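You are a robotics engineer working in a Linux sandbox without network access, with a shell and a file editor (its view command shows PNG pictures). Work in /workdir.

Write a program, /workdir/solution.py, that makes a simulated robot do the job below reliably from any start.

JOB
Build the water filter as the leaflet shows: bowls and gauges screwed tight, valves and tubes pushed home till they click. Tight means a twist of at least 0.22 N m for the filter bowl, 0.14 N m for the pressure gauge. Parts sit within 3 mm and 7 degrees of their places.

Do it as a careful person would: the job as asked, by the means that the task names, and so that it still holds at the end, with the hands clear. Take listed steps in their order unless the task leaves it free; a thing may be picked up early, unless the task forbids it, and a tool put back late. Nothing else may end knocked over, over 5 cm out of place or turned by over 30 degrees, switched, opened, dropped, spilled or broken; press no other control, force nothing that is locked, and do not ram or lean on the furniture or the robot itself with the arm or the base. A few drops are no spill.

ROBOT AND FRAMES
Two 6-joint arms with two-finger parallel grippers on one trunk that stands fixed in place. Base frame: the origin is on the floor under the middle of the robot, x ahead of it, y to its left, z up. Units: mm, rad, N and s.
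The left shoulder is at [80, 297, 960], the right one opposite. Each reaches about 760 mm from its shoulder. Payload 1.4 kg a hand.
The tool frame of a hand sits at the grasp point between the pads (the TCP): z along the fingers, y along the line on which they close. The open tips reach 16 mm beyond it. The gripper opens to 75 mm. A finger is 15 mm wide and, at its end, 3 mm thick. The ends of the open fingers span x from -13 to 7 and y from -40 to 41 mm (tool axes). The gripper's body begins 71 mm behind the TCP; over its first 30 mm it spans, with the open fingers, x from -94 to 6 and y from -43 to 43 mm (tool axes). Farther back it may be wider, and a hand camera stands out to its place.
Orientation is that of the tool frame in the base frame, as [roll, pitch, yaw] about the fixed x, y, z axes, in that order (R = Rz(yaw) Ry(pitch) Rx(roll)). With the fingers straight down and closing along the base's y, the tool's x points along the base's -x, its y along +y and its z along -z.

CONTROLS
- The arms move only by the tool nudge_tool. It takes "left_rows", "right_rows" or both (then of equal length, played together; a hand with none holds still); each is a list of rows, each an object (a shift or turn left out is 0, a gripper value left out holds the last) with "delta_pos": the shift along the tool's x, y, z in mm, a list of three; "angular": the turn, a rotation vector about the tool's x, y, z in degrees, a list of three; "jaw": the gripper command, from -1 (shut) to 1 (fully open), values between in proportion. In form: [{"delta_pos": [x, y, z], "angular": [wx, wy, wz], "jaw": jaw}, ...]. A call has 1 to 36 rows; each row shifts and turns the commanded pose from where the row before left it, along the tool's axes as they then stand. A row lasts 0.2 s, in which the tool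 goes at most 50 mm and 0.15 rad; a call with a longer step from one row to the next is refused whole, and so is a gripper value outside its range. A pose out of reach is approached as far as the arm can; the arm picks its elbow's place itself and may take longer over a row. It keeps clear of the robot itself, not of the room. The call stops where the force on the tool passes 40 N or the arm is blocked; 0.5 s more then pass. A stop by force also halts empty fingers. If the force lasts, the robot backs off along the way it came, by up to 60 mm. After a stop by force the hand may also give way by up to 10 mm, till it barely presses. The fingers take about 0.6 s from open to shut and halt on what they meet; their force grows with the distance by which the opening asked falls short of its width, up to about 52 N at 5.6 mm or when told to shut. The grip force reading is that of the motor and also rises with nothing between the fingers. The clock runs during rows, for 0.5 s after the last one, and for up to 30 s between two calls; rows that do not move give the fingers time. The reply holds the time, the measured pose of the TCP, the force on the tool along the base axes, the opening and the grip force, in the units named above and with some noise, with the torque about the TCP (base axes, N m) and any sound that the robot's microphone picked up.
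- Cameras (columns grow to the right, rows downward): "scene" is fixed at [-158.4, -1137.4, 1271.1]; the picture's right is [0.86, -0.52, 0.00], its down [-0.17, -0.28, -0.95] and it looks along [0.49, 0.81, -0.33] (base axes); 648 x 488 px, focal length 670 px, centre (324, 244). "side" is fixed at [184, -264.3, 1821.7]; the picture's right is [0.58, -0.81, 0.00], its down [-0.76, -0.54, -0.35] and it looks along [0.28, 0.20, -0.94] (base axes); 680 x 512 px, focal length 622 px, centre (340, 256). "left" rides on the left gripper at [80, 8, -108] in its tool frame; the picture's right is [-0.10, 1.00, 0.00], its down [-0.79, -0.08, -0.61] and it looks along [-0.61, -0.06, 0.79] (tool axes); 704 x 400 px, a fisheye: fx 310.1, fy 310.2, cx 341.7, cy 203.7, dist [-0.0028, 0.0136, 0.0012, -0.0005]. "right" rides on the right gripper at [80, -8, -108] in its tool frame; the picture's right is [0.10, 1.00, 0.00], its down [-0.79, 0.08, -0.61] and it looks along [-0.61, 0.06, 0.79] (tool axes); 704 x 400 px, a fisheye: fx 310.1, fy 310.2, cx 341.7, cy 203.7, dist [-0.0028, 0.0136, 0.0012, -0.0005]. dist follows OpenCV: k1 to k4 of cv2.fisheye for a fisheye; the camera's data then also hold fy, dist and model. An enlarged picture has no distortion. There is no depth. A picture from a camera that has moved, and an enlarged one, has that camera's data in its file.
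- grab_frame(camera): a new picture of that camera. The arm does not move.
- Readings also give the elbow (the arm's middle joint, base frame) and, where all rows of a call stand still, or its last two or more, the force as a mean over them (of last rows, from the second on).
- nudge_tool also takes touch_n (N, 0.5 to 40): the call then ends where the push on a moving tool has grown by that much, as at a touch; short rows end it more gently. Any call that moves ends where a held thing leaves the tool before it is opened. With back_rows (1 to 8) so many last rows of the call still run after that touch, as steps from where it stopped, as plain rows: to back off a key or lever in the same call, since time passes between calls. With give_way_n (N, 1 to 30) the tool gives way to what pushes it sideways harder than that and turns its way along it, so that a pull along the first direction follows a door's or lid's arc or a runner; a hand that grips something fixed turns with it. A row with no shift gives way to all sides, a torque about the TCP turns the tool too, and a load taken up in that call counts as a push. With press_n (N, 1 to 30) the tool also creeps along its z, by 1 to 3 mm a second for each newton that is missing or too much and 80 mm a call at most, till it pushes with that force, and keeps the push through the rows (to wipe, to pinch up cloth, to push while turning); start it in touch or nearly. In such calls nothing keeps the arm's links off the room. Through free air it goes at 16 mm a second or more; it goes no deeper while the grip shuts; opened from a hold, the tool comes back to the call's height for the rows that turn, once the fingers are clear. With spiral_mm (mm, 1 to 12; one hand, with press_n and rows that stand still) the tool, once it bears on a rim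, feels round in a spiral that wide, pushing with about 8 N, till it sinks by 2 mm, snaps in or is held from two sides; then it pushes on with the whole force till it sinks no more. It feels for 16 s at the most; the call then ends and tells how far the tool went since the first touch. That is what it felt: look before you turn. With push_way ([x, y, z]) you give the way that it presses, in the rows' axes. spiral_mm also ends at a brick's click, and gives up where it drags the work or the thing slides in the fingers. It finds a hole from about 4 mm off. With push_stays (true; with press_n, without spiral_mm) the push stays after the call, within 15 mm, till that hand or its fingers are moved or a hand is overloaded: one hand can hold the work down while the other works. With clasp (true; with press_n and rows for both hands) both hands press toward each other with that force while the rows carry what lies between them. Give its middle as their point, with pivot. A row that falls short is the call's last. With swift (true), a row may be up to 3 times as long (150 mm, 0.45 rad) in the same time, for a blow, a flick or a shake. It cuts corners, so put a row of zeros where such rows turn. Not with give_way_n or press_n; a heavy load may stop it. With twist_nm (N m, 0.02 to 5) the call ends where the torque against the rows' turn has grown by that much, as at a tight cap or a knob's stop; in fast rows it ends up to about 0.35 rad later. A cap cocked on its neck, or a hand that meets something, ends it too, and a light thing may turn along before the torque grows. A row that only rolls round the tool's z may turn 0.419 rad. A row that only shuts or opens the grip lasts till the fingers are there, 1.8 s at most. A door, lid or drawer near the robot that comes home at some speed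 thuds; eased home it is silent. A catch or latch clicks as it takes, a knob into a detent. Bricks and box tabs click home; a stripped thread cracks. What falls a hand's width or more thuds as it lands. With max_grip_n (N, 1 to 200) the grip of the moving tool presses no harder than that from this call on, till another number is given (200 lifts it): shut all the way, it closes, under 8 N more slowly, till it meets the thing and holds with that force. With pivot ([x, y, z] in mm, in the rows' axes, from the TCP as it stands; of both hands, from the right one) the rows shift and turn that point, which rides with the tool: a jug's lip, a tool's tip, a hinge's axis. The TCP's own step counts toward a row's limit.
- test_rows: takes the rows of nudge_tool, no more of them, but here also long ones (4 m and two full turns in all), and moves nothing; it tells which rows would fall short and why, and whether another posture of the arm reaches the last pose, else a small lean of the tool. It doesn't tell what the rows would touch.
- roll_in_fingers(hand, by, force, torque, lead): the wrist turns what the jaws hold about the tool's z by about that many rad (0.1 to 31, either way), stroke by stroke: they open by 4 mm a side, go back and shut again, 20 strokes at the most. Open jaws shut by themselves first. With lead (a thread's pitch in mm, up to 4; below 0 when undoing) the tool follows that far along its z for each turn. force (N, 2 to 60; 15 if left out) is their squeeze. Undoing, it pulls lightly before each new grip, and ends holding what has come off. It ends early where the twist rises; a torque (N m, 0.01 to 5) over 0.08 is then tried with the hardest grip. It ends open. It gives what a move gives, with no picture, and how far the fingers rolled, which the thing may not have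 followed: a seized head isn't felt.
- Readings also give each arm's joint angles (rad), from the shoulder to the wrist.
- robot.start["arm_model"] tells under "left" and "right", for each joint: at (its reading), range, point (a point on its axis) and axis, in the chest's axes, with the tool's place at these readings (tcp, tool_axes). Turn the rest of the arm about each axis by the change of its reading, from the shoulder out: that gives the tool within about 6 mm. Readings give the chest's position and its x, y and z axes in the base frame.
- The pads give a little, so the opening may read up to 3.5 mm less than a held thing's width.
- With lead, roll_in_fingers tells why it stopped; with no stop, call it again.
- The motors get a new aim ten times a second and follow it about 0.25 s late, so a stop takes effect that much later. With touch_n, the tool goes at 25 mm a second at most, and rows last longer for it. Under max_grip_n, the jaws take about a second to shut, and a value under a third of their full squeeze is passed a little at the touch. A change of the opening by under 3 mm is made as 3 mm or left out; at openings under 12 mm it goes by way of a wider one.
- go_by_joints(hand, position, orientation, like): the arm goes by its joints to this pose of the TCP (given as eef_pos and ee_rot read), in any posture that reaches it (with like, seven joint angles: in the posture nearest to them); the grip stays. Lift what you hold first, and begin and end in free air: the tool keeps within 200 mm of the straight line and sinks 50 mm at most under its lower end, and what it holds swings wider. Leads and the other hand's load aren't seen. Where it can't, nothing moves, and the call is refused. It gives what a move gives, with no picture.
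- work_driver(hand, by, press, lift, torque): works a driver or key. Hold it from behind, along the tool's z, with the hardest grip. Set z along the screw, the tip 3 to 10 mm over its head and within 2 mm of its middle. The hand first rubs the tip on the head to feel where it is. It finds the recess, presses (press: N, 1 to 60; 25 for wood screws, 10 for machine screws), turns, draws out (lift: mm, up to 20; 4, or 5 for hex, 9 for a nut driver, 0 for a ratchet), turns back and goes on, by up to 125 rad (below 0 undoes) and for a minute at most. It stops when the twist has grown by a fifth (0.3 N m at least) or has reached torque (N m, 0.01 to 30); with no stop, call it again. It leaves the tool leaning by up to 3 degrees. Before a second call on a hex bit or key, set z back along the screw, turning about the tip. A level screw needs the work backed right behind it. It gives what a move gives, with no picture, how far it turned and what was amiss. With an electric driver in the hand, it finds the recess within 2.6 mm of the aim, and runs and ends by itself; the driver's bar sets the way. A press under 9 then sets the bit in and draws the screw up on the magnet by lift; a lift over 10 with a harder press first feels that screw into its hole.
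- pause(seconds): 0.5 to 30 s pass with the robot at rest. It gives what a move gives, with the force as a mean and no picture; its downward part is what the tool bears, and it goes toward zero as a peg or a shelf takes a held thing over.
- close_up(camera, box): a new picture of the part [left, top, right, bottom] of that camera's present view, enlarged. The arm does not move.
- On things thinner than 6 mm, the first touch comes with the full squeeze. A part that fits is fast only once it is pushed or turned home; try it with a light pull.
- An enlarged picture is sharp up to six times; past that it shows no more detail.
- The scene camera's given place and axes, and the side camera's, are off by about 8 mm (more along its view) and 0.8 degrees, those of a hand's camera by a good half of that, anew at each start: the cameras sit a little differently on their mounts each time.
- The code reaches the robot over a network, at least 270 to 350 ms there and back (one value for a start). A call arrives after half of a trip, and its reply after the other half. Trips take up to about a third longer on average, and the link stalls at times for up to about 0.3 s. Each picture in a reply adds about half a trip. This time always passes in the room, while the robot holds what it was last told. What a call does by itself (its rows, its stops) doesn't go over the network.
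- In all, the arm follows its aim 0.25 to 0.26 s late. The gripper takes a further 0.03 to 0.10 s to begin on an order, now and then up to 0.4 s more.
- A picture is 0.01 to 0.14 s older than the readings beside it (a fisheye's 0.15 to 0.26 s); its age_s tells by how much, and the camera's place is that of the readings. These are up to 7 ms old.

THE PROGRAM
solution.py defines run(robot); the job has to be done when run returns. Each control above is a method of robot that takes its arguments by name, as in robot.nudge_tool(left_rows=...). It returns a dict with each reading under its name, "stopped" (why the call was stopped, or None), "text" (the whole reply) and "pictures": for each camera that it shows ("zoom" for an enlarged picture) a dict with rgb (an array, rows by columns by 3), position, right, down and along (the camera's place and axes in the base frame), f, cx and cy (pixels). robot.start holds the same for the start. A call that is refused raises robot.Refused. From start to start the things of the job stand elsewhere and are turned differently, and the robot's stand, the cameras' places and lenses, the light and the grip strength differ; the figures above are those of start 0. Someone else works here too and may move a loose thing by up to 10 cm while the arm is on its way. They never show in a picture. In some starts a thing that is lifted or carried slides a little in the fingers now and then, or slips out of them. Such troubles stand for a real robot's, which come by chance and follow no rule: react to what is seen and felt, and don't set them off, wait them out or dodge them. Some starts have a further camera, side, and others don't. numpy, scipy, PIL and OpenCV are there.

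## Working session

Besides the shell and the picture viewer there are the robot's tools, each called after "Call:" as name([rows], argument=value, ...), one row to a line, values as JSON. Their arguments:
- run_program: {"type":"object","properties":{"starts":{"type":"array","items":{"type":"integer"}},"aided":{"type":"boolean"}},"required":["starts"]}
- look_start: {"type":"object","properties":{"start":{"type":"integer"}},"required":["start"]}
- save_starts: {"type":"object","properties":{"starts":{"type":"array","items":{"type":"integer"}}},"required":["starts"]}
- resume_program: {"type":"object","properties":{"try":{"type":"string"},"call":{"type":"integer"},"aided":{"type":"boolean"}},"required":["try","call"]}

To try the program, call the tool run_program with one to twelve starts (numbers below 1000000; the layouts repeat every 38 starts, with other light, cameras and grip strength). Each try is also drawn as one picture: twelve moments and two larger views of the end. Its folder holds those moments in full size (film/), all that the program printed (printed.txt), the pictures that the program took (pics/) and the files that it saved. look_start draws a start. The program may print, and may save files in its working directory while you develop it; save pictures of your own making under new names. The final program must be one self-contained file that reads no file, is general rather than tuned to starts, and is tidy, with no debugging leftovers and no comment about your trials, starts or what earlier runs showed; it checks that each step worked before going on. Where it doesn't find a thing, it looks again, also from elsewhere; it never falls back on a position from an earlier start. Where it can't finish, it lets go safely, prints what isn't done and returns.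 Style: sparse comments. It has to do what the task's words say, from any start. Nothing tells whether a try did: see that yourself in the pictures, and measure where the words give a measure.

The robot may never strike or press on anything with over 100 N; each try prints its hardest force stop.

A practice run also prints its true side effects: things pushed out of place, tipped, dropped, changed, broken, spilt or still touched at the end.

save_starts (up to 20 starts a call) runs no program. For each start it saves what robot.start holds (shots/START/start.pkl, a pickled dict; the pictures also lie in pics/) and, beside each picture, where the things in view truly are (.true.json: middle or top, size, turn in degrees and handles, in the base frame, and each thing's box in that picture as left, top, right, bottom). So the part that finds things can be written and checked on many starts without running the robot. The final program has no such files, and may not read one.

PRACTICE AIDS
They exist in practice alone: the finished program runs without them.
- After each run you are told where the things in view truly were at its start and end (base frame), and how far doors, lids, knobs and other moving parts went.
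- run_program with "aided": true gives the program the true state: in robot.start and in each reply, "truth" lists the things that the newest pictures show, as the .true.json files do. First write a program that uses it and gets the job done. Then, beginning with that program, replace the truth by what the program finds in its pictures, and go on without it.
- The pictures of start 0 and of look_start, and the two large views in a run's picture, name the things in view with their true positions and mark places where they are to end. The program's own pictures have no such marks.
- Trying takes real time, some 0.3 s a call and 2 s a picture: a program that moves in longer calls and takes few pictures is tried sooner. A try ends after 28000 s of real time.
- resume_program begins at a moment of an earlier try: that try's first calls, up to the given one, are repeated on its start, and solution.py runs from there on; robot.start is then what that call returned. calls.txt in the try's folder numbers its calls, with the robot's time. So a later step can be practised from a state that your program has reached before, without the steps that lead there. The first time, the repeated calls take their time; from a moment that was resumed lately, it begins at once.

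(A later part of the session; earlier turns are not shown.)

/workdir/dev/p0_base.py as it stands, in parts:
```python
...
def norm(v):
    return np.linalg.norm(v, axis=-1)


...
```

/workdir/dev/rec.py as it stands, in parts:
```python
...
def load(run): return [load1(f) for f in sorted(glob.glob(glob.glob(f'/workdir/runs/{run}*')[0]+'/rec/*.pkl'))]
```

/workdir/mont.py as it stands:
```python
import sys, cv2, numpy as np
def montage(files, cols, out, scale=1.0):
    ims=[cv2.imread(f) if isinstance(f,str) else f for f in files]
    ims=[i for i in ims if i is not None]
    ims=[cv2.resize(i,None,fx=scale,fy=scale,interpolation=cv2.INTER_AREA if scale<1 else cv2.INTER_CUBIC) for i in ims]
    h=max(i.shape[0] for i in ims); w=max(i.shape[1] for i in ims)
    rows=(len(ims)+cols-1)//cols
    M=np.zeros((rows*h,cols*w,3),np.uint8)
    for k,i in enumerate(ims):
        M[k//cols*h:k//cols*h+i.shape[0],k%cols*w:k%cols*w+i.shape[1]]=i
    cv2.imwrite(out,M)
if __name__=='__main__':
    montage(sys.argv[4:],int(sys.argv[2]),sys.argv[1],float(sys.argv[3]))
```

```bash
cd /workdir; tr() { awk -v a=$2 -v b=$3 '$1>=a && $1<=b' runs/$1/trace.txt | sed 's/  */ /g; s/\[ /[/g; s/ q \[.*//; s/M \[[^]]*\]//' | cut -c1-210; }; tr 046_start38 84 100; echo; tr 046_start39 245 258; echo;  tr 046_start39 283 294
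```

```text
86 l follow<line<settle 7 at [-146.4 100. 38.6] moved [2.7 -12.2 -28.6 -0.7 0.1 0.1] short [0.9 -4. -1.7 -0.6 0.1 0.2] F [-4.3 2.3 1.7]  gap 69.0 grip 0.2 room 15.9
87 l creep<hover<settle 2 at [-146.9 97.5 37. ] moved [-0.5 -2.6 -1.6 -0.1 0.1 -0.3] short [1.2 -2.3 -0.3 -0.4 0. 0.4] F [-4.2 2. 1. ]  gap 69.0 grip 0.0 room 14.6
88 l follow<line<settle 4 at [-147.4 91.1 25.4] moved [-0.5 -6.4 -11.6 -0.2 -0. 0.1] short [2.1 -0.2 -1.9 0.3 -0.2 0.4] F [-1.8 0.4 3.1]  gap 69.0 grip 0.1 room 11.7
89 l grip<take<place 1 at [-147.3 90.1 25. ] moved [0.2 -1. -0.4 0. 0.2 0.2] short [2.4 0.7 -0.6 0.2 -0.6 0.3] F [2.6 -0.6 2.5]  gap 32.6 grip 4.0 room 0.2
90 l grip<take<place 2 at [-147.3 90.1 25. ] moved [0. 0. 0. 0. 0. 0.] short [2.7 0.2 -0.1 0.1 -0.6 0.3] F [2.5 -1.7 2.4]  gap 32.6 grip 4.5 room 0.2
91 l follow<line<lift 6 at [-150.3 91.5 51.4] moved [-3. 1.4 26.4 0.4 0.7 -0. ] short [1.9 -0.7 4. -0.1 -0.4 -0. ] F [0.1 0.8 -2.6]  gap 32.6 grip 4.4 room 21.8
92 l follow<travel<bring 17 at [0.7 76.8 85.2] moved [151. -14.7 33.8 1.5 -0.2 74.4] short [-0.2 3. 0.1 0.1 0. 0.7] F [-2.9 1.4 0.5]  gap 32.6 grip 4.3 room 8.4
93 l creep<hover<settle 2 at [2.8 82.2 84.6] moved [2.1 5.4 -0.7 0. 0.1 0.6] short [0.8 0.2 2.2 0.1 -0.2 0.6] F [-4.6 1.8 -0.3]  gap 32.6 grip 4.5 room 11.7
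96 l follow<line<settle 5 at [5.6 82.1 67.1] moved [1.8 0.2 -18. -0.1 -1. -0.2] short [1.6 -0.2 1.1 0.4 -0.4 -0.2] F [3.4 -1.3 1.2]  gap 55.0 grip 7.4 room 5.5
99 l creep<hover<enter 2 at [4.1 83. 66. ] moved [-0.8 0.3 -0.5 0.1 0.1 -0.1] short [2.9 -0.4 1. 0.3 -0.7 -0.3] F [-7.3 3.8 -0.9]  gap 55.4 grip 8.9 room 5.3
100 l creep<hover<enter 2 at [7. 81.8 68.4] moved [2.9 -1.2 2.5 -0.2 -0.5 0. ] short [1.1 0.7 -1.1 0.4 -0.2 -0.3] F [-8.4 4.3 1.1]  gap 55.4 grip 8.9 room 5.7

245 l follow<line<settle 7 at [-147.3 -79.2 39.3] moved [-0.8 -18.4 -24.2 -0.4 0.2 -0.5] short [0.4 0.5 -3.2 -0. 0.3 0.5] F [-4.5 3.6 1.4]  gap 69.4 grip 0.0 room 16.6
246 l creep<hover<settle 2 at [-147.8 -79.1 37.5] moved [-0.5 0.1 -1.8 -0.1 -0.1 0. ] short [0.4 0.6 -1.9 0.1 0.4 0.5] F [0.6 -0.8 1.9]  gap 69.4 grip 0.0 room 14.8
247 l creep<hover<settle 2 at [-148.1 -79.3 37. ] moved [-0.3 -0.2 -0.5 -0. 0. -0. ] short [-0.5 0.9 -2.2 0.2 0.5 0.5] F [0.2 0.2 2. ]  gap 69.4 grip 0.1 room 14.3
248 l creep<hover<settle 2 at [-150.4 -78.1 35.7] moved [-2.3 1.1 -1.3 0.3 0.4 -0.1] short [0.3 -0.1 -1.5 0. 0.3 0.5] F [-1.4 -0.2 0.9]  gap 69.4 grip 0.1 room 13.3
249 l creep<hover<settle 2 at [-150. -77.6 35.3] moved [0.4 0.5 -0.4 -0. -0. 0.1] short [0.5 -0.4 -1. 0. 0.3 0.5] F [-4.4 2.4 2.3]  gap 69.4 grip 0.0 room 13.0
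250 l follow<line<settle 4 at [-146.5 -82.3 25.6] moved [3.5 -4.7 -9.7 -0.3 -0.2 0.4] short [2.2 -0.1 -1.9 0.3 0.1 0.8] F [-4.1 2.3 2.5]  gap 69.4 grip 0.0 room 10.2
251 l creep<hover<settle 2 at [-145.6 -83.6 24.5] moved [1. -1.3 -1.1 -0. -0. -0.1] short [0.2 -0. -0.8 0.3 -0.1 0.6] F [-0.8 1.1 0.8]  gap 69.4 grip 0.1 room 9.2
252 l creep<hover<settle 2 at [-148.2 -83.6 22.8] moved [-2.6 -0. -1.7 0.1 0.3 -0. ] short [1.2 -0.2 0.5 0.3 -0.3 0.5] F [1.9 -0.5 0.2]  gap 69.4 grip 0.1 room 12.0
253 l grip<take<place 1 at [-147.1 -84.3 23.9] moved [1.1 -0.7 1. -0. -0. 0.3] short [-0.2 0.4 -0.5 0.2 -0.2 0.2] F [-4.4 3.5 1.9]  gap 35.0 grip 4.7 room 0.4
254 l grip<take<place 2 at [-147. -84.3 23.9] moved [0. -0.1 -0. 0. 0. -0. ] short [0.8 0.1 0.1 0.2 -0.3 0.2] F [-4. 3.9 1.7]  gap 35.0 grip 4.3 room 0.4
255 l follow<line<lift 6 at [-149. -83.1 50.5] moved [-2. 1.2 26.7 0.4 0.6 -0.1] short [0.7 -0.4 3.7 -0.1 -0.2 0.1] F [1.2 -0.2 -0.4]  gap 25.8 grip 0.1 room 21.3
256 l relax<let_go<lift 2 at [-149. -83.2 50.5] moved [-0. -0.1 -0.1 -0. -0. -0. ] short [-0.1 -0.1 0.1 0. -0. -0. ] F [-0.4 -0.5 -1. ]  gap 5.8 grip 0.2 room 21.3
257 l relax<let_go<lift 2 at [-149. -83.2 50.5] moved [0.1 -0. 0. -0. -0. 0. ] short [-0. 0.1 0. -0. 0. 0. ] F [-0.6 0.6 -0.3]  gap 69.0 grip 0.0 room 20.7
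258 l follow<line<let_go 8 at [-153. -60.7 90.5] moved [-4. 22.5 40. 0.6 0.4 -0.3] short [0.6 -0.1 2.1 -0.5 -0.1 -0.5] F [0. -1.4 -3.9]  gap 69.0 grip 0.1 room 25.0

284 l follow<line<settle 7 at [-158.6 -91.7 37.5] moved [13.7 -2.4 -30.5 -0.4 -0.6 -0.4] short [0.9 0.6 -0.7 0.3 0.3 -0.5] F [-2.9 4.7 2. ]  gap 69.0 grip 0.0 room 2.5
285 l creep<hover<settle 2 at [-159.3 -90.3 36.5] moved [-0.7 1.4 -1. 0.1 0.1 0. ] short [1.8 -0.6 0.2 -0.1 0. -0.4] F [0.2 -1.1 1. ]  gap 69.0 grip 0.1 room 4.0
286 l creep<hover<settle 2 at [-159.4 -88.1 35.6] moved [-0.1 2.2 -0.9 0.3 0.2 0. ] short [2.3 -1.7 1.4 -0.4 -0.1 -0.3] F [0.4 -2.4 0. ]  gap 69.0 grip 0.0 room 5.8
287 l follow<line<settle 4 at [-157.5 -86.4 28.5] moved [1.9 1.7 -7.1 0.8 1.3 -0.7] short [6. -3.8 -4.4 -0.9 -1.2 0.1] F [-7.7 6.4 12.1]  gap 69.0 grip 0.0 room -1.1
288 l follow<line<settle 3 at [-157.3 -86. 27.2] moved [0.2 0.4 -1.3 0.1 0.1 0.2] short [6.5 -2.9 -3.5 -0.9 -1.6 1. ] F [-10.2 8.2 21.7]  gap 68.7 grip 0.1 room -1.0
289 l follow<line<settle 3 at [-156.6 -85.6 26.3] moved [0.7 0.4 -0.9 -0.1 0.1 0.1] short [6.1 -2.6 -2.8 -0.6 -1.8 1.1] F [-12.2 9.3 27.2]  gap 68.3 grip 0.1 room -0.3
290 l follow<line<settle 2 at [-156.9 -85.3 25.3] moved [-0.3 0.4 -1. 0.1 0.1 0.1] short [6.1 -2.9 -1.9 -0.8 -1.8 1. ] F [-12.2 9.6 30.2]  gap 68.3 grip 0.1 room -0.5
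291 l creep<hover<settle 2 at [-156.9 -85.1 24.5] moved [0. 0.1 -0.8 0.3 0.3 -0.1] short [5.5 -3.2 -1.1 -0.8 -1.3 0.8] F [-13.9 9.7 31.3]  gap 68.3 grip 0.0 room -0.6
292 l creep<hover<settle 2 at [-156.7 -85.1 23.9] moved [0.2 0. -0.7 0.3 0.4 -0. ] short [8.5 -5.2 -0.6 -1.3 -1.9 1. ] F [-14.2 11. 32.6]  gap 68.3 grip 0.0 room -1.1
293 l creep<hover<settle 2 at [-156.3 -85.3 24.3] moved [0.3 -0.2 0.4 0.4 0.4 0. ] short [11. -7.1 -0.7 -2. -2.5 1. ] F [-14.9 10.8 31.2]  gap 68.3 grip 0.1 room -0.9
294 l relax<hover<settle 2 at [-156.4 -85.8 26.1] moved [-0.1 -0.5 1.8 -0.4 -0.1 -0. ] short [0.1 0.5 -2.4 0.5 0.1 0. ] F [-7.4 4.1 27.8]  gap 68.7 grip 0.0 room -0.4
```

```bash
cd /workdir; python3 dev/show.py 046_start38 3 0.55 85r 95r 98r 046_start44:150 046_start44:156 046_start44:326; tr() { awk -v a=$2 -v b=$3 '$1>=a && $1<=b' runs/$1/trace.txt | sed 's/  */ /g; s/\[ /[/g; s/ q \[.*//; s/M \[[^]]*\]//' | cut -c1-210; }; tr 046_start41 256 263; echo; tr 046_start44 145 170
```

```text
256 r follow<line<settle 7 at [-149.7 -87.3 39.6] moved [-1.4 -2.3 -33.2 0.5 0. -0.2] short [0.6 1.8 -2.2 0.5 0.2 0. ] F [-3.9 -2.1 1.4]  gap 69.0 grip 0.0 room 18.1
257 r follow<line<settle 4 at [-148.9 -86.1 26.2] moved [0.8 1.1 -13.4 0.2 0.1 -0.1] short [-0.4 0.4 -2.8 0.4 0.1 -0.5] F [-0.1 0.7 2.5]  gap 69.0 grip 0.1 room 12.4
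258 r creep<hover<settle 2 at [-149. -87.1 25.1] moved [-0.1 -1. -1.1 0. -0. -0.1] short [-0.3 1.4 -1.7 0.4 0.2 -0.4] F [-0.2 0. 1.7]  gap 69.0 grip 0.0 room 12.3
259 r grip<take<place 1 at [-148.8 -86.6 23.9] moved [0.1 0.5 -1.2 0.1 0.2 -0.2] short [-0.4 0.9 -0.5 0.3 0. -0.1] F [-1.8 -0.9 1.1]  gap 32.0 grip 2.2 room 0.7
260 r grip<take<place 2 at [-148.8 -86.6 23.9] moved [0. 0. 0. 0. 0. 0.] short [-0.3 0.9 -0.5 0.3 0. -0.1] F [-1.8 -3.1 0.9]  gap 32.3 grip 4.8 room 0.9
261 r follow<line<lift 7 at [-150.6 -88.7 50.1] moved [-1.8 -2.1 26.3 -0.3 0.5 -0. ] short [0.6 1.1 4.3 0.1 -0.2 -0. ] F [-0.2 -0.1 -4.7]  gap 32.3 grip 4.0 room 21.8
262 r follow<travel<bring 30 at [-49.6 -107.3 105.9] moved [101.1 -18.6 55.7 1.1 5.2 -122.2] short [56.9 24.8 -19.1 -5.2 1.2 -43.2] F [-1.3 0.6 -0.1]  gap 12.6 grip 0.1 room 25.0
263 l relax<back_off<withdraw 2 at [-284.5 479.1 363. ] moved [-1.2 0.2 -0.7 -0.1 0.1 0.3] short [1.2 -0.2 0.7 0.1 -0.1 -0.3] F [-0.8 -2.1 -3.5]  gap 69.4 grip 0.1 room 25.0

145 r creep<hover<enter 2 at [6.8 77.7 63.2] moved [-1.3 0.3 -2.6 0. 0.3 0.2] short [-1.3 1.9 -3.8 0.1 0.5 0.2] F [0.4 -0.8 2.1]  gap 54.6 grip 8.2 room 6.9
146 r creep<hover<enter 2 at [6.1 77.9 62. ] moved [-0.8 0.2 -1.1 0.1 0.1 0.1] short [-1.1 2. -3.4 -0. 0.5 0.2] F [-1.4 -0.5 2.3]  gap 54.6 grip 8.8 room 5.9
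147 r creep<lower<enter 2 at [7.4 78.4 54.5] moved [1.4 0.4 -7.6 -0. 0.5 -0.2] short [-1.6 -0. -5.9 -0.3 0.7 0.1] F [-3.2 -1.9 4.3]  gap 54.7 grip 4.5 room 3.3
148 r relax<enter<fit_gasket 2 at [6.8 78.6 54.5] moved [-0.6 0.3 0.1 0.2 -0.2 0.1] short [-0.3 0.3 -1.7 -0.2 0.4 -0. ] F [2.8 0.2 -0.6]  gap 54.7 grip 3.8 room 2.7
151 r follow<line<enter 3 at [7.6 78.8 58.6] moved [-0.9 -0.4 3.2 -0.3 0.7 0.1] short [0.3 -0.7 2.7 0.1 -0.3 -0.1] F [0.5 0.5 -4.2]  gap 54.7 grip 3.8 room 6.5
152 r follow<line<settle 7 at [6.5 76.4 69.3] moved [-1.1 -2.4 10.7 -8. 2.9 -0. ] short [-1. -2. -5.1 -0.9 0.1 -0.1] F [-7.2 -3.2 1.1]  gap 54.6 grip 7.8 room 6.6
153 r creep<hover<settle 2 at [4.6 76. 65.8] moved [-1.9 -0.5 -3.6 -0.1 0.2 0.1] short [-0.1 -1.8 -3.7 -0.8 0.3 -0.1] F [-0.2 -0.3 3.6]  gap 54.6 grip 7.7 room 5.7
157 r creep<hover<enter 2 at [5.4 76.7 63. ] moved [-0.6 -0. -2.7 -0. 0.1 0.1] short [-1.9 -3.3 -3.3 -1. 0.7 -0.1] F [-6.4 -2.1 2.2]  gap 54.6 grip 7.8 room 5.9
158 r creep<hover<enter 2 at [5.1 76.8 61.8] moved [-0.3 0.1 -1.2 0.1 -0.2 0. ] short [-2.8 -3.5 -3.4 -1.1 1. -0.1] F [-0.5 -0.1 1.4]  gap 54.6 grip 7.6 room 5.7
159 r creep<hover<enter 2 at [5.2 77.1 62.2] moved [0.1 0.3 0.3 -0. -0. 0.1] short [-3.6 -4.1 -4.2 -1.2 1.1 -0.2] F [2. 1.4 1. ]  gap 54.6 grip 7.7 room 5.6
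160 r creep<hover<enter 2 at [5. 76.9 61.6] moved [-0.2 -0.2 -0.5 -0. -0. -0. ] short [-4.1 -5.3 -4.5 -1.2 1.3 -0.3] F [-2.3 0. 0.2]  gap 54.6 grip 8.3 room 5.5
161 r creep<hover<enter 2 at [5. 76.6 61.3] moved [-0.1 -0.2 -0.3 0. 0. -0.1] short [-4.3 -6.3 -4.8 -1.3 1.4 -0.3] F [3.8 2.5 0.4]  gap 54.6 grip 8.1 room 5.6
162 r creep<hover<enter 2 at [5.2 76. 60.9] moved [0.2 -0.6 -0.4 0.1 -0.1 0. ] short [-4.7 -7.2 -4.9 -1.5 1.6 -0.5] F [4.4 3.7 1.1]  gap 54.6 grip 7.9 room 6.1
163 r creep<hover<enter 2 at [5.4 75.6 60.9] moved [0.2 -0.4 -0.1 0.2 -0. 0.1] short [-5.3 -7.7 -5.1 -1.8 1.7 -0.6] F [6.3 4.1 -0.6]  gap 54.6 grip 7.3 room 6.4
164 r creep<hover<enter 2 at [5. 75.3 59.4] moved [-0.4 -0.3 -1.4 0.1 -0.2 -0.1] short [-5.7 -8.3 -4.8 -1.9 2.1 -0.6] F [7.7 4.2 -1.4]  gap 54.6 grip 8.1 room 6.3
165 r relax<hover<enter 2 at [5.3 76.1 59.4] moved [0.3 0.8 -0.1 0.3 -0.2 0.2] short [0.1 -1.1 0.6 -0.3 0.1 -0.2] F [0.4 1.2 -0.8]  gap 54.6 grip 8.0 room 6.1
166 l relax<back_off<withdraw 2 at [-321. 570.5 362.1] moved [0.3 0.3 0.7 -0.2 -0.2 0.2] short [-0.4 -0.4 -0.5 0.3 0.1 -0.3] F [-1.6 -1.1 -4.8]  gap 75.0 grip 0.1 room 25.0
167 r relax<withdraw<attempt 2 at [5.6 76.1 58.7] moved [0.4 -0. -0.7 0.1 -0.2 -0. ] short [0.1 -0.8 1. -0.1 0.2 -0. ] F [6.2 2.3 -1.8]  gap 54.6 grip 8.0 room 6.4
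168 r follow<line<lift 6 at [1.7 75. 84.8] moved [-3.9 -1. 26.1 -0.5 1.2 0. ] short [2.4 1.8 3.7 0.4 -1. 0.2] F [-0.1 0.8 -0.6]  gap 35.4 grip 0.0 room 10.8
169 r relax<let_go<lift 2 at [2.2 75.3 85.5] moved [0.5 0.2 0.7 0. -0.1 0.1] short [-0.4 -0.2 -0.3 0. 0. -0.1] F [-4.8 -1.5 -0.1]  gap 14.5 grip 0.0 room 6.3
170 r relax<let_go<lift 2 at [1.9 75.3 85.3] moved [-0.3 -0. -0.2 0. 0. 0. ] short [0.3 -0.1 0.1 -0. -0. -0. ] F [-0.6 0.5 0. ]  gap 68.7 grip 0.1 room 22.8
```

View /tmp/m.png

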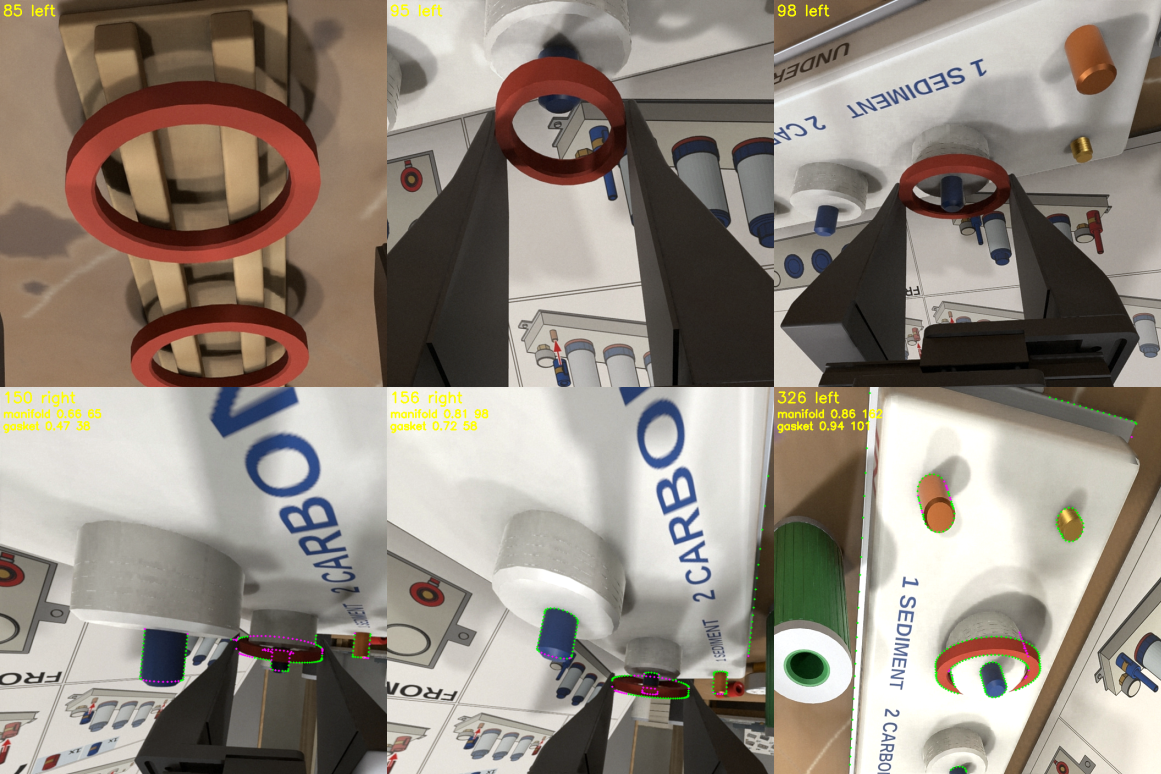

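```bash
cd /workdir; cat > dev/tr.py <<'E'
import re,glob,sys,numpy as np
def rows(pat):
    out=[]
    for f in sorted(glob.glob(f'/workdir/runs/{pat}*/trace.txt')):
        for l in open(f):
            v=[np.array(x.split(),float) for x in re.findall(r'\[([^\]]*)\]',l)]
            w=l.split()
            out.append(dict(run=f.split('/')[-2],n=int(w[0]),who=w[2],rows=int(w[3]),at=v[0],moved=v[1],short=v[2],F=v[3],M=v[4],q=v[5],gap=float(w[w.index('gap')+1]),grip=float(w[w.index('grip',3)+1]),room=float(w[w.index('room')+1])))
    return out
if __name__=='__main__':
    R=rows(sys.argv[1]); np.set_printoptions(precision=1,suppress=True,linewidth=170)
    for who in sorted({r['who'] for r in R}):
        S=[r for r in R if r['who']==who]
        print(f'{who:28s}{len(S):5d} short',np.quantile([np.linalg.norm(r['short'][:3]) for r in S],[.5,.9,.99,1]),'Fz',np.quantile([r['F'][2] for r in S],[0,.5,.9,.99,1]),'Fxy',np.quantile([np.linalg.norm(r['F'][:2]) for r in S],[.5,.99,1]))
E
cat > dev/tr.sh <<'E'
#!/bin/bash
awk -v a=$2 -v b=$3 '$1>=a && $1<=b' /workdir/runs/$1/trace.txt | sed 's/  */ /g; s/\[ /[/g; s/ q \[.*//; s/M \[[^]]*\]//' | cut -c1-210
E
chmod +x dev/tr.sh; python3 dev/tr.py 046
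```

```text
creep<hover<enter             166 short [ 2.8  4.4 10.2 11.2] Fz [-3.   0.5  1.8  2.4  2.9] Fxy [ 4.7 10.9 11.1]
creep<hover<settle            135 short [ 2.7  4.9  9.3 13.1] Fz [-3.9 -0.5  2.1 31.3 32.6] Fxy [ 3.8 17.6 18.4]
creep<lower<enter              23 short [3.6 5.3 6.  6.1] Fz [-0.5  1.7  4.5  5.7  5.9] Fxy [ 8.3 12.  12.1]
creep<lower<fit_gasket         15 short [2.8 4.  4.1 4.1] Fz [0.3 1.2 2.1 2.6 2.7] Fxy [ 6.2 11.2 11.3]
follow<back_off<withdraw        5 short [ 4.3 15.2 19.3 19.7] Fz [-2.5 -2.1 -1.9 -1.7 -1.7] Fxy [2.3 6.1 6.2]
follow<line<enter               8 short [3.  3.7 4.5 4.5] Fz [-4.2 -2.5 -0.7 -0.6 -0.6] Fxy [1.8 8.6 8.9]
follow<line<let_go             17 short [3.  4.6 5.3 5.5] Fz [-3.9 -1.5 -0.6 -0.5 -0.5] Fxy [ 7.7 11.3 11.5]
follow<line<lift               20 short [2.9 4.5 5.8 6.1] Fz [-4.7 -3.  -1.5 -0.4 -0.4] Fxy [0.8 5.  5.6]
follow<line<settle             74 short [2.9 6.8 9.2 9.7] Fz [-2.6  1.6  3.3 30.4 31.1] Fxy [ 4.4 16.4 16.7]
follow<travel<bring            17 short [ 3.   4.6 55.4 64.9] Fz [-1.4 -0.1  0.9  1.5  1.5] Fxy [ 9.6 11.4 11.5]
follow<travel<calibrate        16 short [2.1 3.5 6.1 6.5] Fz [-3.8  2.   3.1  3.4  3.5] Fxy [2.1 3.3 3.4]
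follow<travel<face           2111 short [ 3.3  5.1  8.  14.6] Fz [-4.4 -0.9  1.8  2.8  3.4] Fxy [ 6.3 11.2 12.2]
follow<travel<park             16 short [3.  5.2 6.4 6.6] Fz [-4.3  2.5  3.3  3.6  3.7] Fxy [2.4 3.  3. ]
follow<travel<take             42 short [4.1 5.8 6.5 6.5] Fz [-3.  -1.4  1.6  2.7  3.1] Fxy [ 4.7 10.5 10.8]
follow<travel<use            1548 short [  3.3   4.8   6.6 108.5] Fz [-4.6  2.6  3.6  4.1  4.6] Fxy [2.4 3.7 5.2]
grip<take<place                46 short [1.4 2.9 4.5 4.6] Fz [-2.4  2.2  3.2  4.9  5.3] Fxy [ 2.7  9.5 10.2]
relax<back_off<withdraw       150 short [ 1.2  3.3  7.6 44.1] Fz [-5.  -0.4  1.6  8.5 28.9] Fxy [ 2.4 11.9 15.1]
relax<enter<fit_gasket         23 short [1.8 2.5 3.4 3.5] Fz [-1.9  0.   1.4  1.8  1.9] Fxy [ 5.6 12.2 12.5]
relax<hover<enter               1 short [1.3 1.3 1.3 1.3] Fz [-0.8 -0.8 -0.8 -0.8 -0.8] Fxy [1.3 1.3 1.3]
relax<hover<settle              1 short [2.5 2.5 2.5 2.5] Fz [27.8 27.8 27.8 27.8 27.8] Fxy [8.5 8.5 8.5]
relax<let_go<fit_gasket        30 short [1.4 3.2 4.6 5. ] Fz [-2.5  0.1  1.2  1.9  2.1] Fxy [ 4.4 11.3 11.3]
relax<let_go<lift               5 short [0.3 0.5 0.5 0.5] Fz [-1.  -0.1 -0.  -0.   0. ] Fxy [0.8 4.9 5. ]
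relax<take<place                4 short [1.5 2.2 2.2 2.2] Fz [-0.6  0.4  1.6  1.7  1.7] Fxy [3.2 4.9 4.9]
relax<withdraw<attempt          2 short [0.8 1.2 1.3 1.3] Fz [-1.8 -1.7 -1.6 -1.6 -1.6] Fxy [3.5 6.6 6.6]
```

```bash
cd /workdir; python3 - <<'E'
import sys; sys.path.insert(0,'dev')
from tr import *
np.set_printoptions(precision=2,suppress=True,linewidth=170)
for r in rows('046'):
    if 'travel' in r['who'] and np.linalg.norm(r['short'][:3])>9.5: print(r['run'],r['n'],r['who'],r['rows'],r['short'],r['F'],r['q'])
E
grep -h STOP runs/046*/log.txt | cut -c1-220
```

```text
046_start38 701 follow<travel<use 18 [-3.1 -4.3 -8.5 -0.4 -0.8  0.9] [ 1.1 -0.3 -0.5] [ 0.75 -0.26  1.54  1.39  0.01 -0.01]
046_start41 262 follow<travel<bring 30 [ 56.9  24.8 -19.1  -5.2   1.2 -43.2] [-1.3  0.6 -0.1] [ 0.31  0.79  1.27  1.02  0.09 -0.91]
046_start41 975 follow<travel<face 16 [ 6.3  8.   1.7  0.8 -1.4  0.6] [-10.4   0.2  -1.4] [0.03 0.89 0.86 1.   0.27 0.44]
046_start42 382 follow<travel<face 16 [ 6.3  8.9 -1.3  1.  -0.5 -0.2] [-3.   0.1  0.1] [-0.05  0.63  1.19  0.87 -0.05 -0.1 ]
046_start44 914 follow<travel<face 12 [ 4.4 -5.7  6.3 -1.4 -1.1 -0.5] [ 6.1 -4.1  0.3] [-0.53  0.86  1.    0.9  -0.35 -1.81]
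046_start44 1666 follow<travel<face 16 [-6.6  8.5 -9.9  1.6  1.6  0.7] [-3.5  0.8  1.4] [-0.44  1.11  0.32  1.15  0.17  0.01]
046_start44 1670 follow<travel<use 17 [-97.9  43.8  16.2  -6.9  -8.9  -5.5] [ 4.4 -2.7  1.9] [-0.64  0.25  1.1   1.5  -0.02 -0.02]
046_start46 1029 follow<travel<face 15 [ 7.6 -4.9  4.4 -1.3 -0.7  0.3] [-5.1  1.1 -0.9] [-0.27  0.78  1.02  0.87 -0.04  0.54]
[ 255   477s]    STOP nudge_tool stopped in row 6 (left hand): the held thing left the tool; the commanded pose is now the measured one
[ 310   553s]    STOP nudge_tool stopped in row 3 (right hand): the force on the tool passed its limit at 42 N (the readings are from after the stop); the commanded pose is now the measured one
[ 338   591s]    STOP nudge_tool stopped in row 5 (left hand): the held thing left the tool; the commanded pose is now the measured one
[ 262   478s]    STOP nudge_tool stopped in row 21 (right hand): the held thing left the tool; the commanded pose is now the measured one
[ 168   299s]    STOP nudge_tool stopped in row 6 (right hand): the held thing left the tool; the commanded pose is now the measured one
[1602  2856s]    STOP nudge_tool stopped in row 2 (right hand): the force on the tool passed its limit at 40 N (the readings are from after the stop); the commanded pose is now the measured one
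```

```bash
cd /workdir; awk '$1>=1660 && $1<=1680' runs/046_start44/trace.txt | sed 's/  */ /g; s/\[ /[/g; s/M \[[^]]*\]//; s/gap.*room/room/' | cut -c1-230; grep -A0 "^\[16[67]" runs/046_start44/log.txt | cut -c1-330 | grep -v "stops so far: [0-9]*[^']*'\] {}" | head; echo; dev/tr.sh 046_start44 1592 1606; grep "^\[159\|^\[160" runs/046_start44/log.txt | grep -v TEXT | cut -c1-170
```

```text
1661 r follow<travel<use 15 at [-332. -332.7 362.5] moved [-210.7 35.3 148.4 -24. -9.3 63.9] short [3.5 -1.3 -1.5 -1.3 -0.7 0.6] F [2.1 -0.4 3.4]  room 25.0 q [-0.76 -0.29 1.58 1.38 0.01 0.01]
1662 l follow<travel<face 25 at [47.4 423.8 226.1] moved [366.6 -146.4 -133.9 31.2 7.7 -130.1] short [1.2 -4.3 -2.3 -0.8 -0.2 -0.7] F [-10.9 0.5 -2.6]  room 25.0 q [-0.05 0.79 0.8 1.14 -0.1 -1.58]
1665 l follow<travel<use 25 at [-322.1 571.1 359.7] moved [-368. 147.7 135. -31.3 -7.5 130.3] short [-1.8 -1.5 -0.6 -0.1 0.3 0.8] F [2.3 0.9 3.2]  room 25.0 q [0.75 -0.3 1.6 1.35 -0. -0.01]
1666 r follow<travel<face 16 at [27.6 -403. 200. ] moved [359.6 -70.3 -162.6 3.5 -8.7 22.2] short [-6.6 8.5 -9.9 1.6 1.6 0.7] F [-3.5 0.8 1.4]  room 25.0 q [-0.44 1.11 0.32 1.15 0.17 0.01]
1670 r follow<travel<use 17 at [-233.2 -376.9 343.9] moved [-232.1 12.2 208.7 -6.7 8. -15.1] short [-97.9 43.8 16.2 -6.9 -8.9 -5.5] F [4.4 -2.7 1.9]  room 25.0 q [-0.64 0.25 1.1 1.5 -0.02 -0.02]
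1671 l follow<travel<face 22 at [-229.5 38.9 258.8] moved [92.6 -532.2 -100.9 -18. 0.4 -18.8] short [6.9 -1.5 -0.8 -0.3 -0.3 1.1] F [-3.7 5.6 -3.1]  room 25.0 q [-0.94 0.46 1.19 1.08 0.18 1.38]
1674 r follow<travel<use 9 at [-334.7 -331.6 361.8] moved [-101.5 45.2 17.9 -6.4 -8. -4.7] short [7.1 -3. -0.5 -1. -1.8 0.2] F [2. -1.6 2.6]  room 25.0 q [-0.75 -0.29 1.58 1.38 -0. 0.01]
1675 l follow<travel<face 8 at [-155. 134.5 199.5] moved [75.2 95. -58.5 0.6 2.9 26. ] short [1.5 0. 2.9 -0.5 -0.8 0.9] F [2.7 -1.8 -0.3]  room 25.0 q [-0.68 0.4 1.5 0.91 0.21 1.58]
1678 l follow<travel<use 20 at [-322.3 572.9 359.8] moved [-166.8 437.7 160.4 17.7 0.5 -7.4] short [-0.8 -4.3 -0.7 -0.4 0.4 -0.4] F [1.3 0.1 -3.2]  room 25.0 q [0.76 -0.3 1.6 1.35 -0.01 -0.01]
1679 r follow<travel<face 25 at [-124.9 -84.7 183. ] moved [209.8 247. -178.8 -14.2 22.3 130.5] short [1.2 2.4 -1.1 0.2 -0.4 1.2] F [-5.7 -1.8 -1.9]  room 25.0 q [0.38 0.43 1.52 1.08 -0. 1.21]

1594 l follow<travel<use 14 at [-321.8 572. 362.1] moved [-224.4 170.3 169.2 15.3 -22.6 -4.8] short [1.7 -0.2 -1.9 0.5 -0.4 -0.8] F [1.7 0.9 3.3]  gap 75.0 grip 0.1 room 25.0
1595 r follow<travel<face 16 at [-121.7 -388.5 155.8] moved [206.5 -54.1 -206. 32.2 12.8 -67.4] short [1.8 0.7 -1.5 0.2 -0.2 -0.3] F [-5.3 4. 0.1]  gap 69.4 grip 0.1 room 25.0
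1598 r follow<travel<face 16 at [66.8 -347. 150.2] moved [187.6 42.2 -4.1 -39.8 -12.9 65.4] short [2.5 -2.5 3.5 -1. -0.8 -0.1] F [-0.7 0.4 -1.2]  gap 69.4 grip 0.1 room 25.0
1601 l relax<back_off<withdraw 2 at [-321.2 572.5 362.8] moved [0.6 0.5 0.7 0.2 -0.2 0. ] short [-0.6 -0.5 -0.7 -0.2 0.2 -0. ] F [-1.2 -2.5 -3.3]  gap 75.0 grip 0.0 room 25.0
1602 r relax<back_off<withdraw 2 at [49.5 -343.1 115.2] moved [-20.8 5.1 -38.1 1.8 7.2 0. ] short [21.3 -4.9 38.3 -1.9 -7.3 0. ] F [7.6 -2.2 0.4]  gap 69.4 grip 0.0 room 25.0
1603 r follow<travel<use 18 at [-331.6 -333.7 357.7] moved [-381. 9.4 242.5 3.9 -3.1 1.4] short [0.7 2.1 2.4 0.7 1.1 0.5] F [1.5 -0.7 2.5]  gap 69.4 grip 0.1 room 25.0
1604 l follow<travel<face 23 at [-23.6 88.3 149.6] moved [297.6 -484.3 -213.2 -21.5 -0.5 3.8] short [-0.2 -1.3 -2.4 -0. 0.2 0.7] F [-7.6 6. -0.4]  gap 75.0 grip 0.1 room 25.0
[1600  2854s] TROUBLE Trouble no gasket can be taken
[1602  2856s]    STOP nudge_tool stopped in row 2 (right hand): the force on the tool passed its limit at 40 N (the readings are from after the stop); the commanded pose 
```

```bash
cd /workdir; ls runs/046_start44 | grep -v state; awk '$1==1598 || $1==1602' runs/046_start44/trace.txt | sed 's/  */ /g; s/\[ /[/g; s/gap.*room/room/' | cut -c1-260; sed -n '1598,1603p' runs/046_start44/calls.txt | cut -c1-250; python3 - <<'E'
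import pickle,glob,numpy as np
np.set_printoptions(precision=2,suppress=True,linewidth=170)
for n in (1599,1600,1667,1668,1669):
    for f in glob.glob(f'runs/046_start44/rec/{n:04d}.pkl'):
        d=pickle.load(open(f,'rb')); print(n,d['hand'],d['q'],d['tool'][:3,3])
import sys; sys.path.insert(0,'dev')
from tr import *
R=rows('046'); e=np.array([r['q'][2] for r in R]); print(np.histogram(e,[0,.35,.4,.45,.5,.55,.6,.7,.8,3])[0])
for r in R:
    if r['q'][2]<0.47: print(r['run'],r['n'],r['who'],r['short'],r['F'],r['q'])
E
```

```text
calls.txt
film
film.png
log.txt
pics
printed.txt
rec
solution.py
trace.txt
1598 r follow<travel<face 16 at [66.8 -347. 150.2] moved [187.6 42.2 -4.1 -39.8 -12.9 65.4] short [2.5 -2.5 3.5 -1. -0.8 -0.1] F [-0.7 0.4 -1.2] M [0.09 0.05 -0.04] room 25.0 q [-0.23 1.14 0.46 0.99 -0.28 -0.47]
1602 r relax<back_off<withdraw 2 at [49.5 -343.1 115.2] moved [-20.8 5.1 -38.1 1.8 7.2 0. ] short [21.3 -4.9 38.3 -1.9 -7.3 0. ] F [7.6 -2.2 0.4] M [0.05 0.06 0.03] room 25.0 q [-0.23 1.21 0.44 1.06 -0.29 -0.47]
1598 3318.0 s nudge_tool
1599 3318.3 s close_up
1600 3318.8 s close_up
1601 3320.3 s nudge_tool
1602 3322.3 s nudge_tool
1603 3326.7 s nudge_tool
1600 right [-0.23  1.15  0.44  0.99 -0.29 -0.47] [  70.22 -348.23  153.32]
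1669 right [-0.44  1.17  0.42  1.21  0.17  0.01] [  -1.15 -389.05  135.21]
[   1    0    5    9   24   39  108  173 4116]
046_start38 866 follow<travel<face [-4.4 -1.9 -4.1  0.5  0.9 -0.7] [-7.6  0.1 -2.4] [ 0.06  1.04  0.43  1.22  0.09 -0.1 ]
046_start38 976 follow<travel<face [-4.3 -5.2 -3.3 -0.5  0.3 -0.5] [-2.8 -0.6 -2.1] [ 0.15  0.92  0.46  1.3  -0.08 -0.38]
046_start40 397 follow<travel<face [-0.  -2.3  2.1  0.3 -0.6 -0.7] [ 8.   1.2 -0.9] [ 0.12  1.01  0.44  1.37  0.   -1.02]
046_start42 264 follow<travel<face [-0.3  2.1 -2.5  0.8 -0.2 -0.2] [-8.   2.7 -1.3] [-0.41  1.09  0.43  1.28  0.1  -0.05]
046_start44 1598 follow<travel<face [ 2.5 -2.5  3.5 -1.  -0.8 -0.1] [-0.7  0.4 -1.2] [-0.23  1.14  0.46  0.99 -0.28 -0.47]
046_start44 1602 relax<back_off<withdraw [21.3 -4.9 38.3 -1.9 -7.3  0. ] [ 7.6 -2.2  0.4] [-0.23  1.21  0.44  1.06 -0.29 -0.47]
046_start44 1666 follow<travel<face [-6.6  8.5 -9.9  1.6  1.6  0.7] [-3.5  0.8  1.4] [-0.44  1.11  0.32  1.15  0.17  0.01]
046_start45 592 follow<travel<face [ 0.  -0.  -2.8  0.  -0.3  0.4] [-8.5  1.6 -0.8] [-0.12  1.04  0.4   1.31  0.18  0.34]
```

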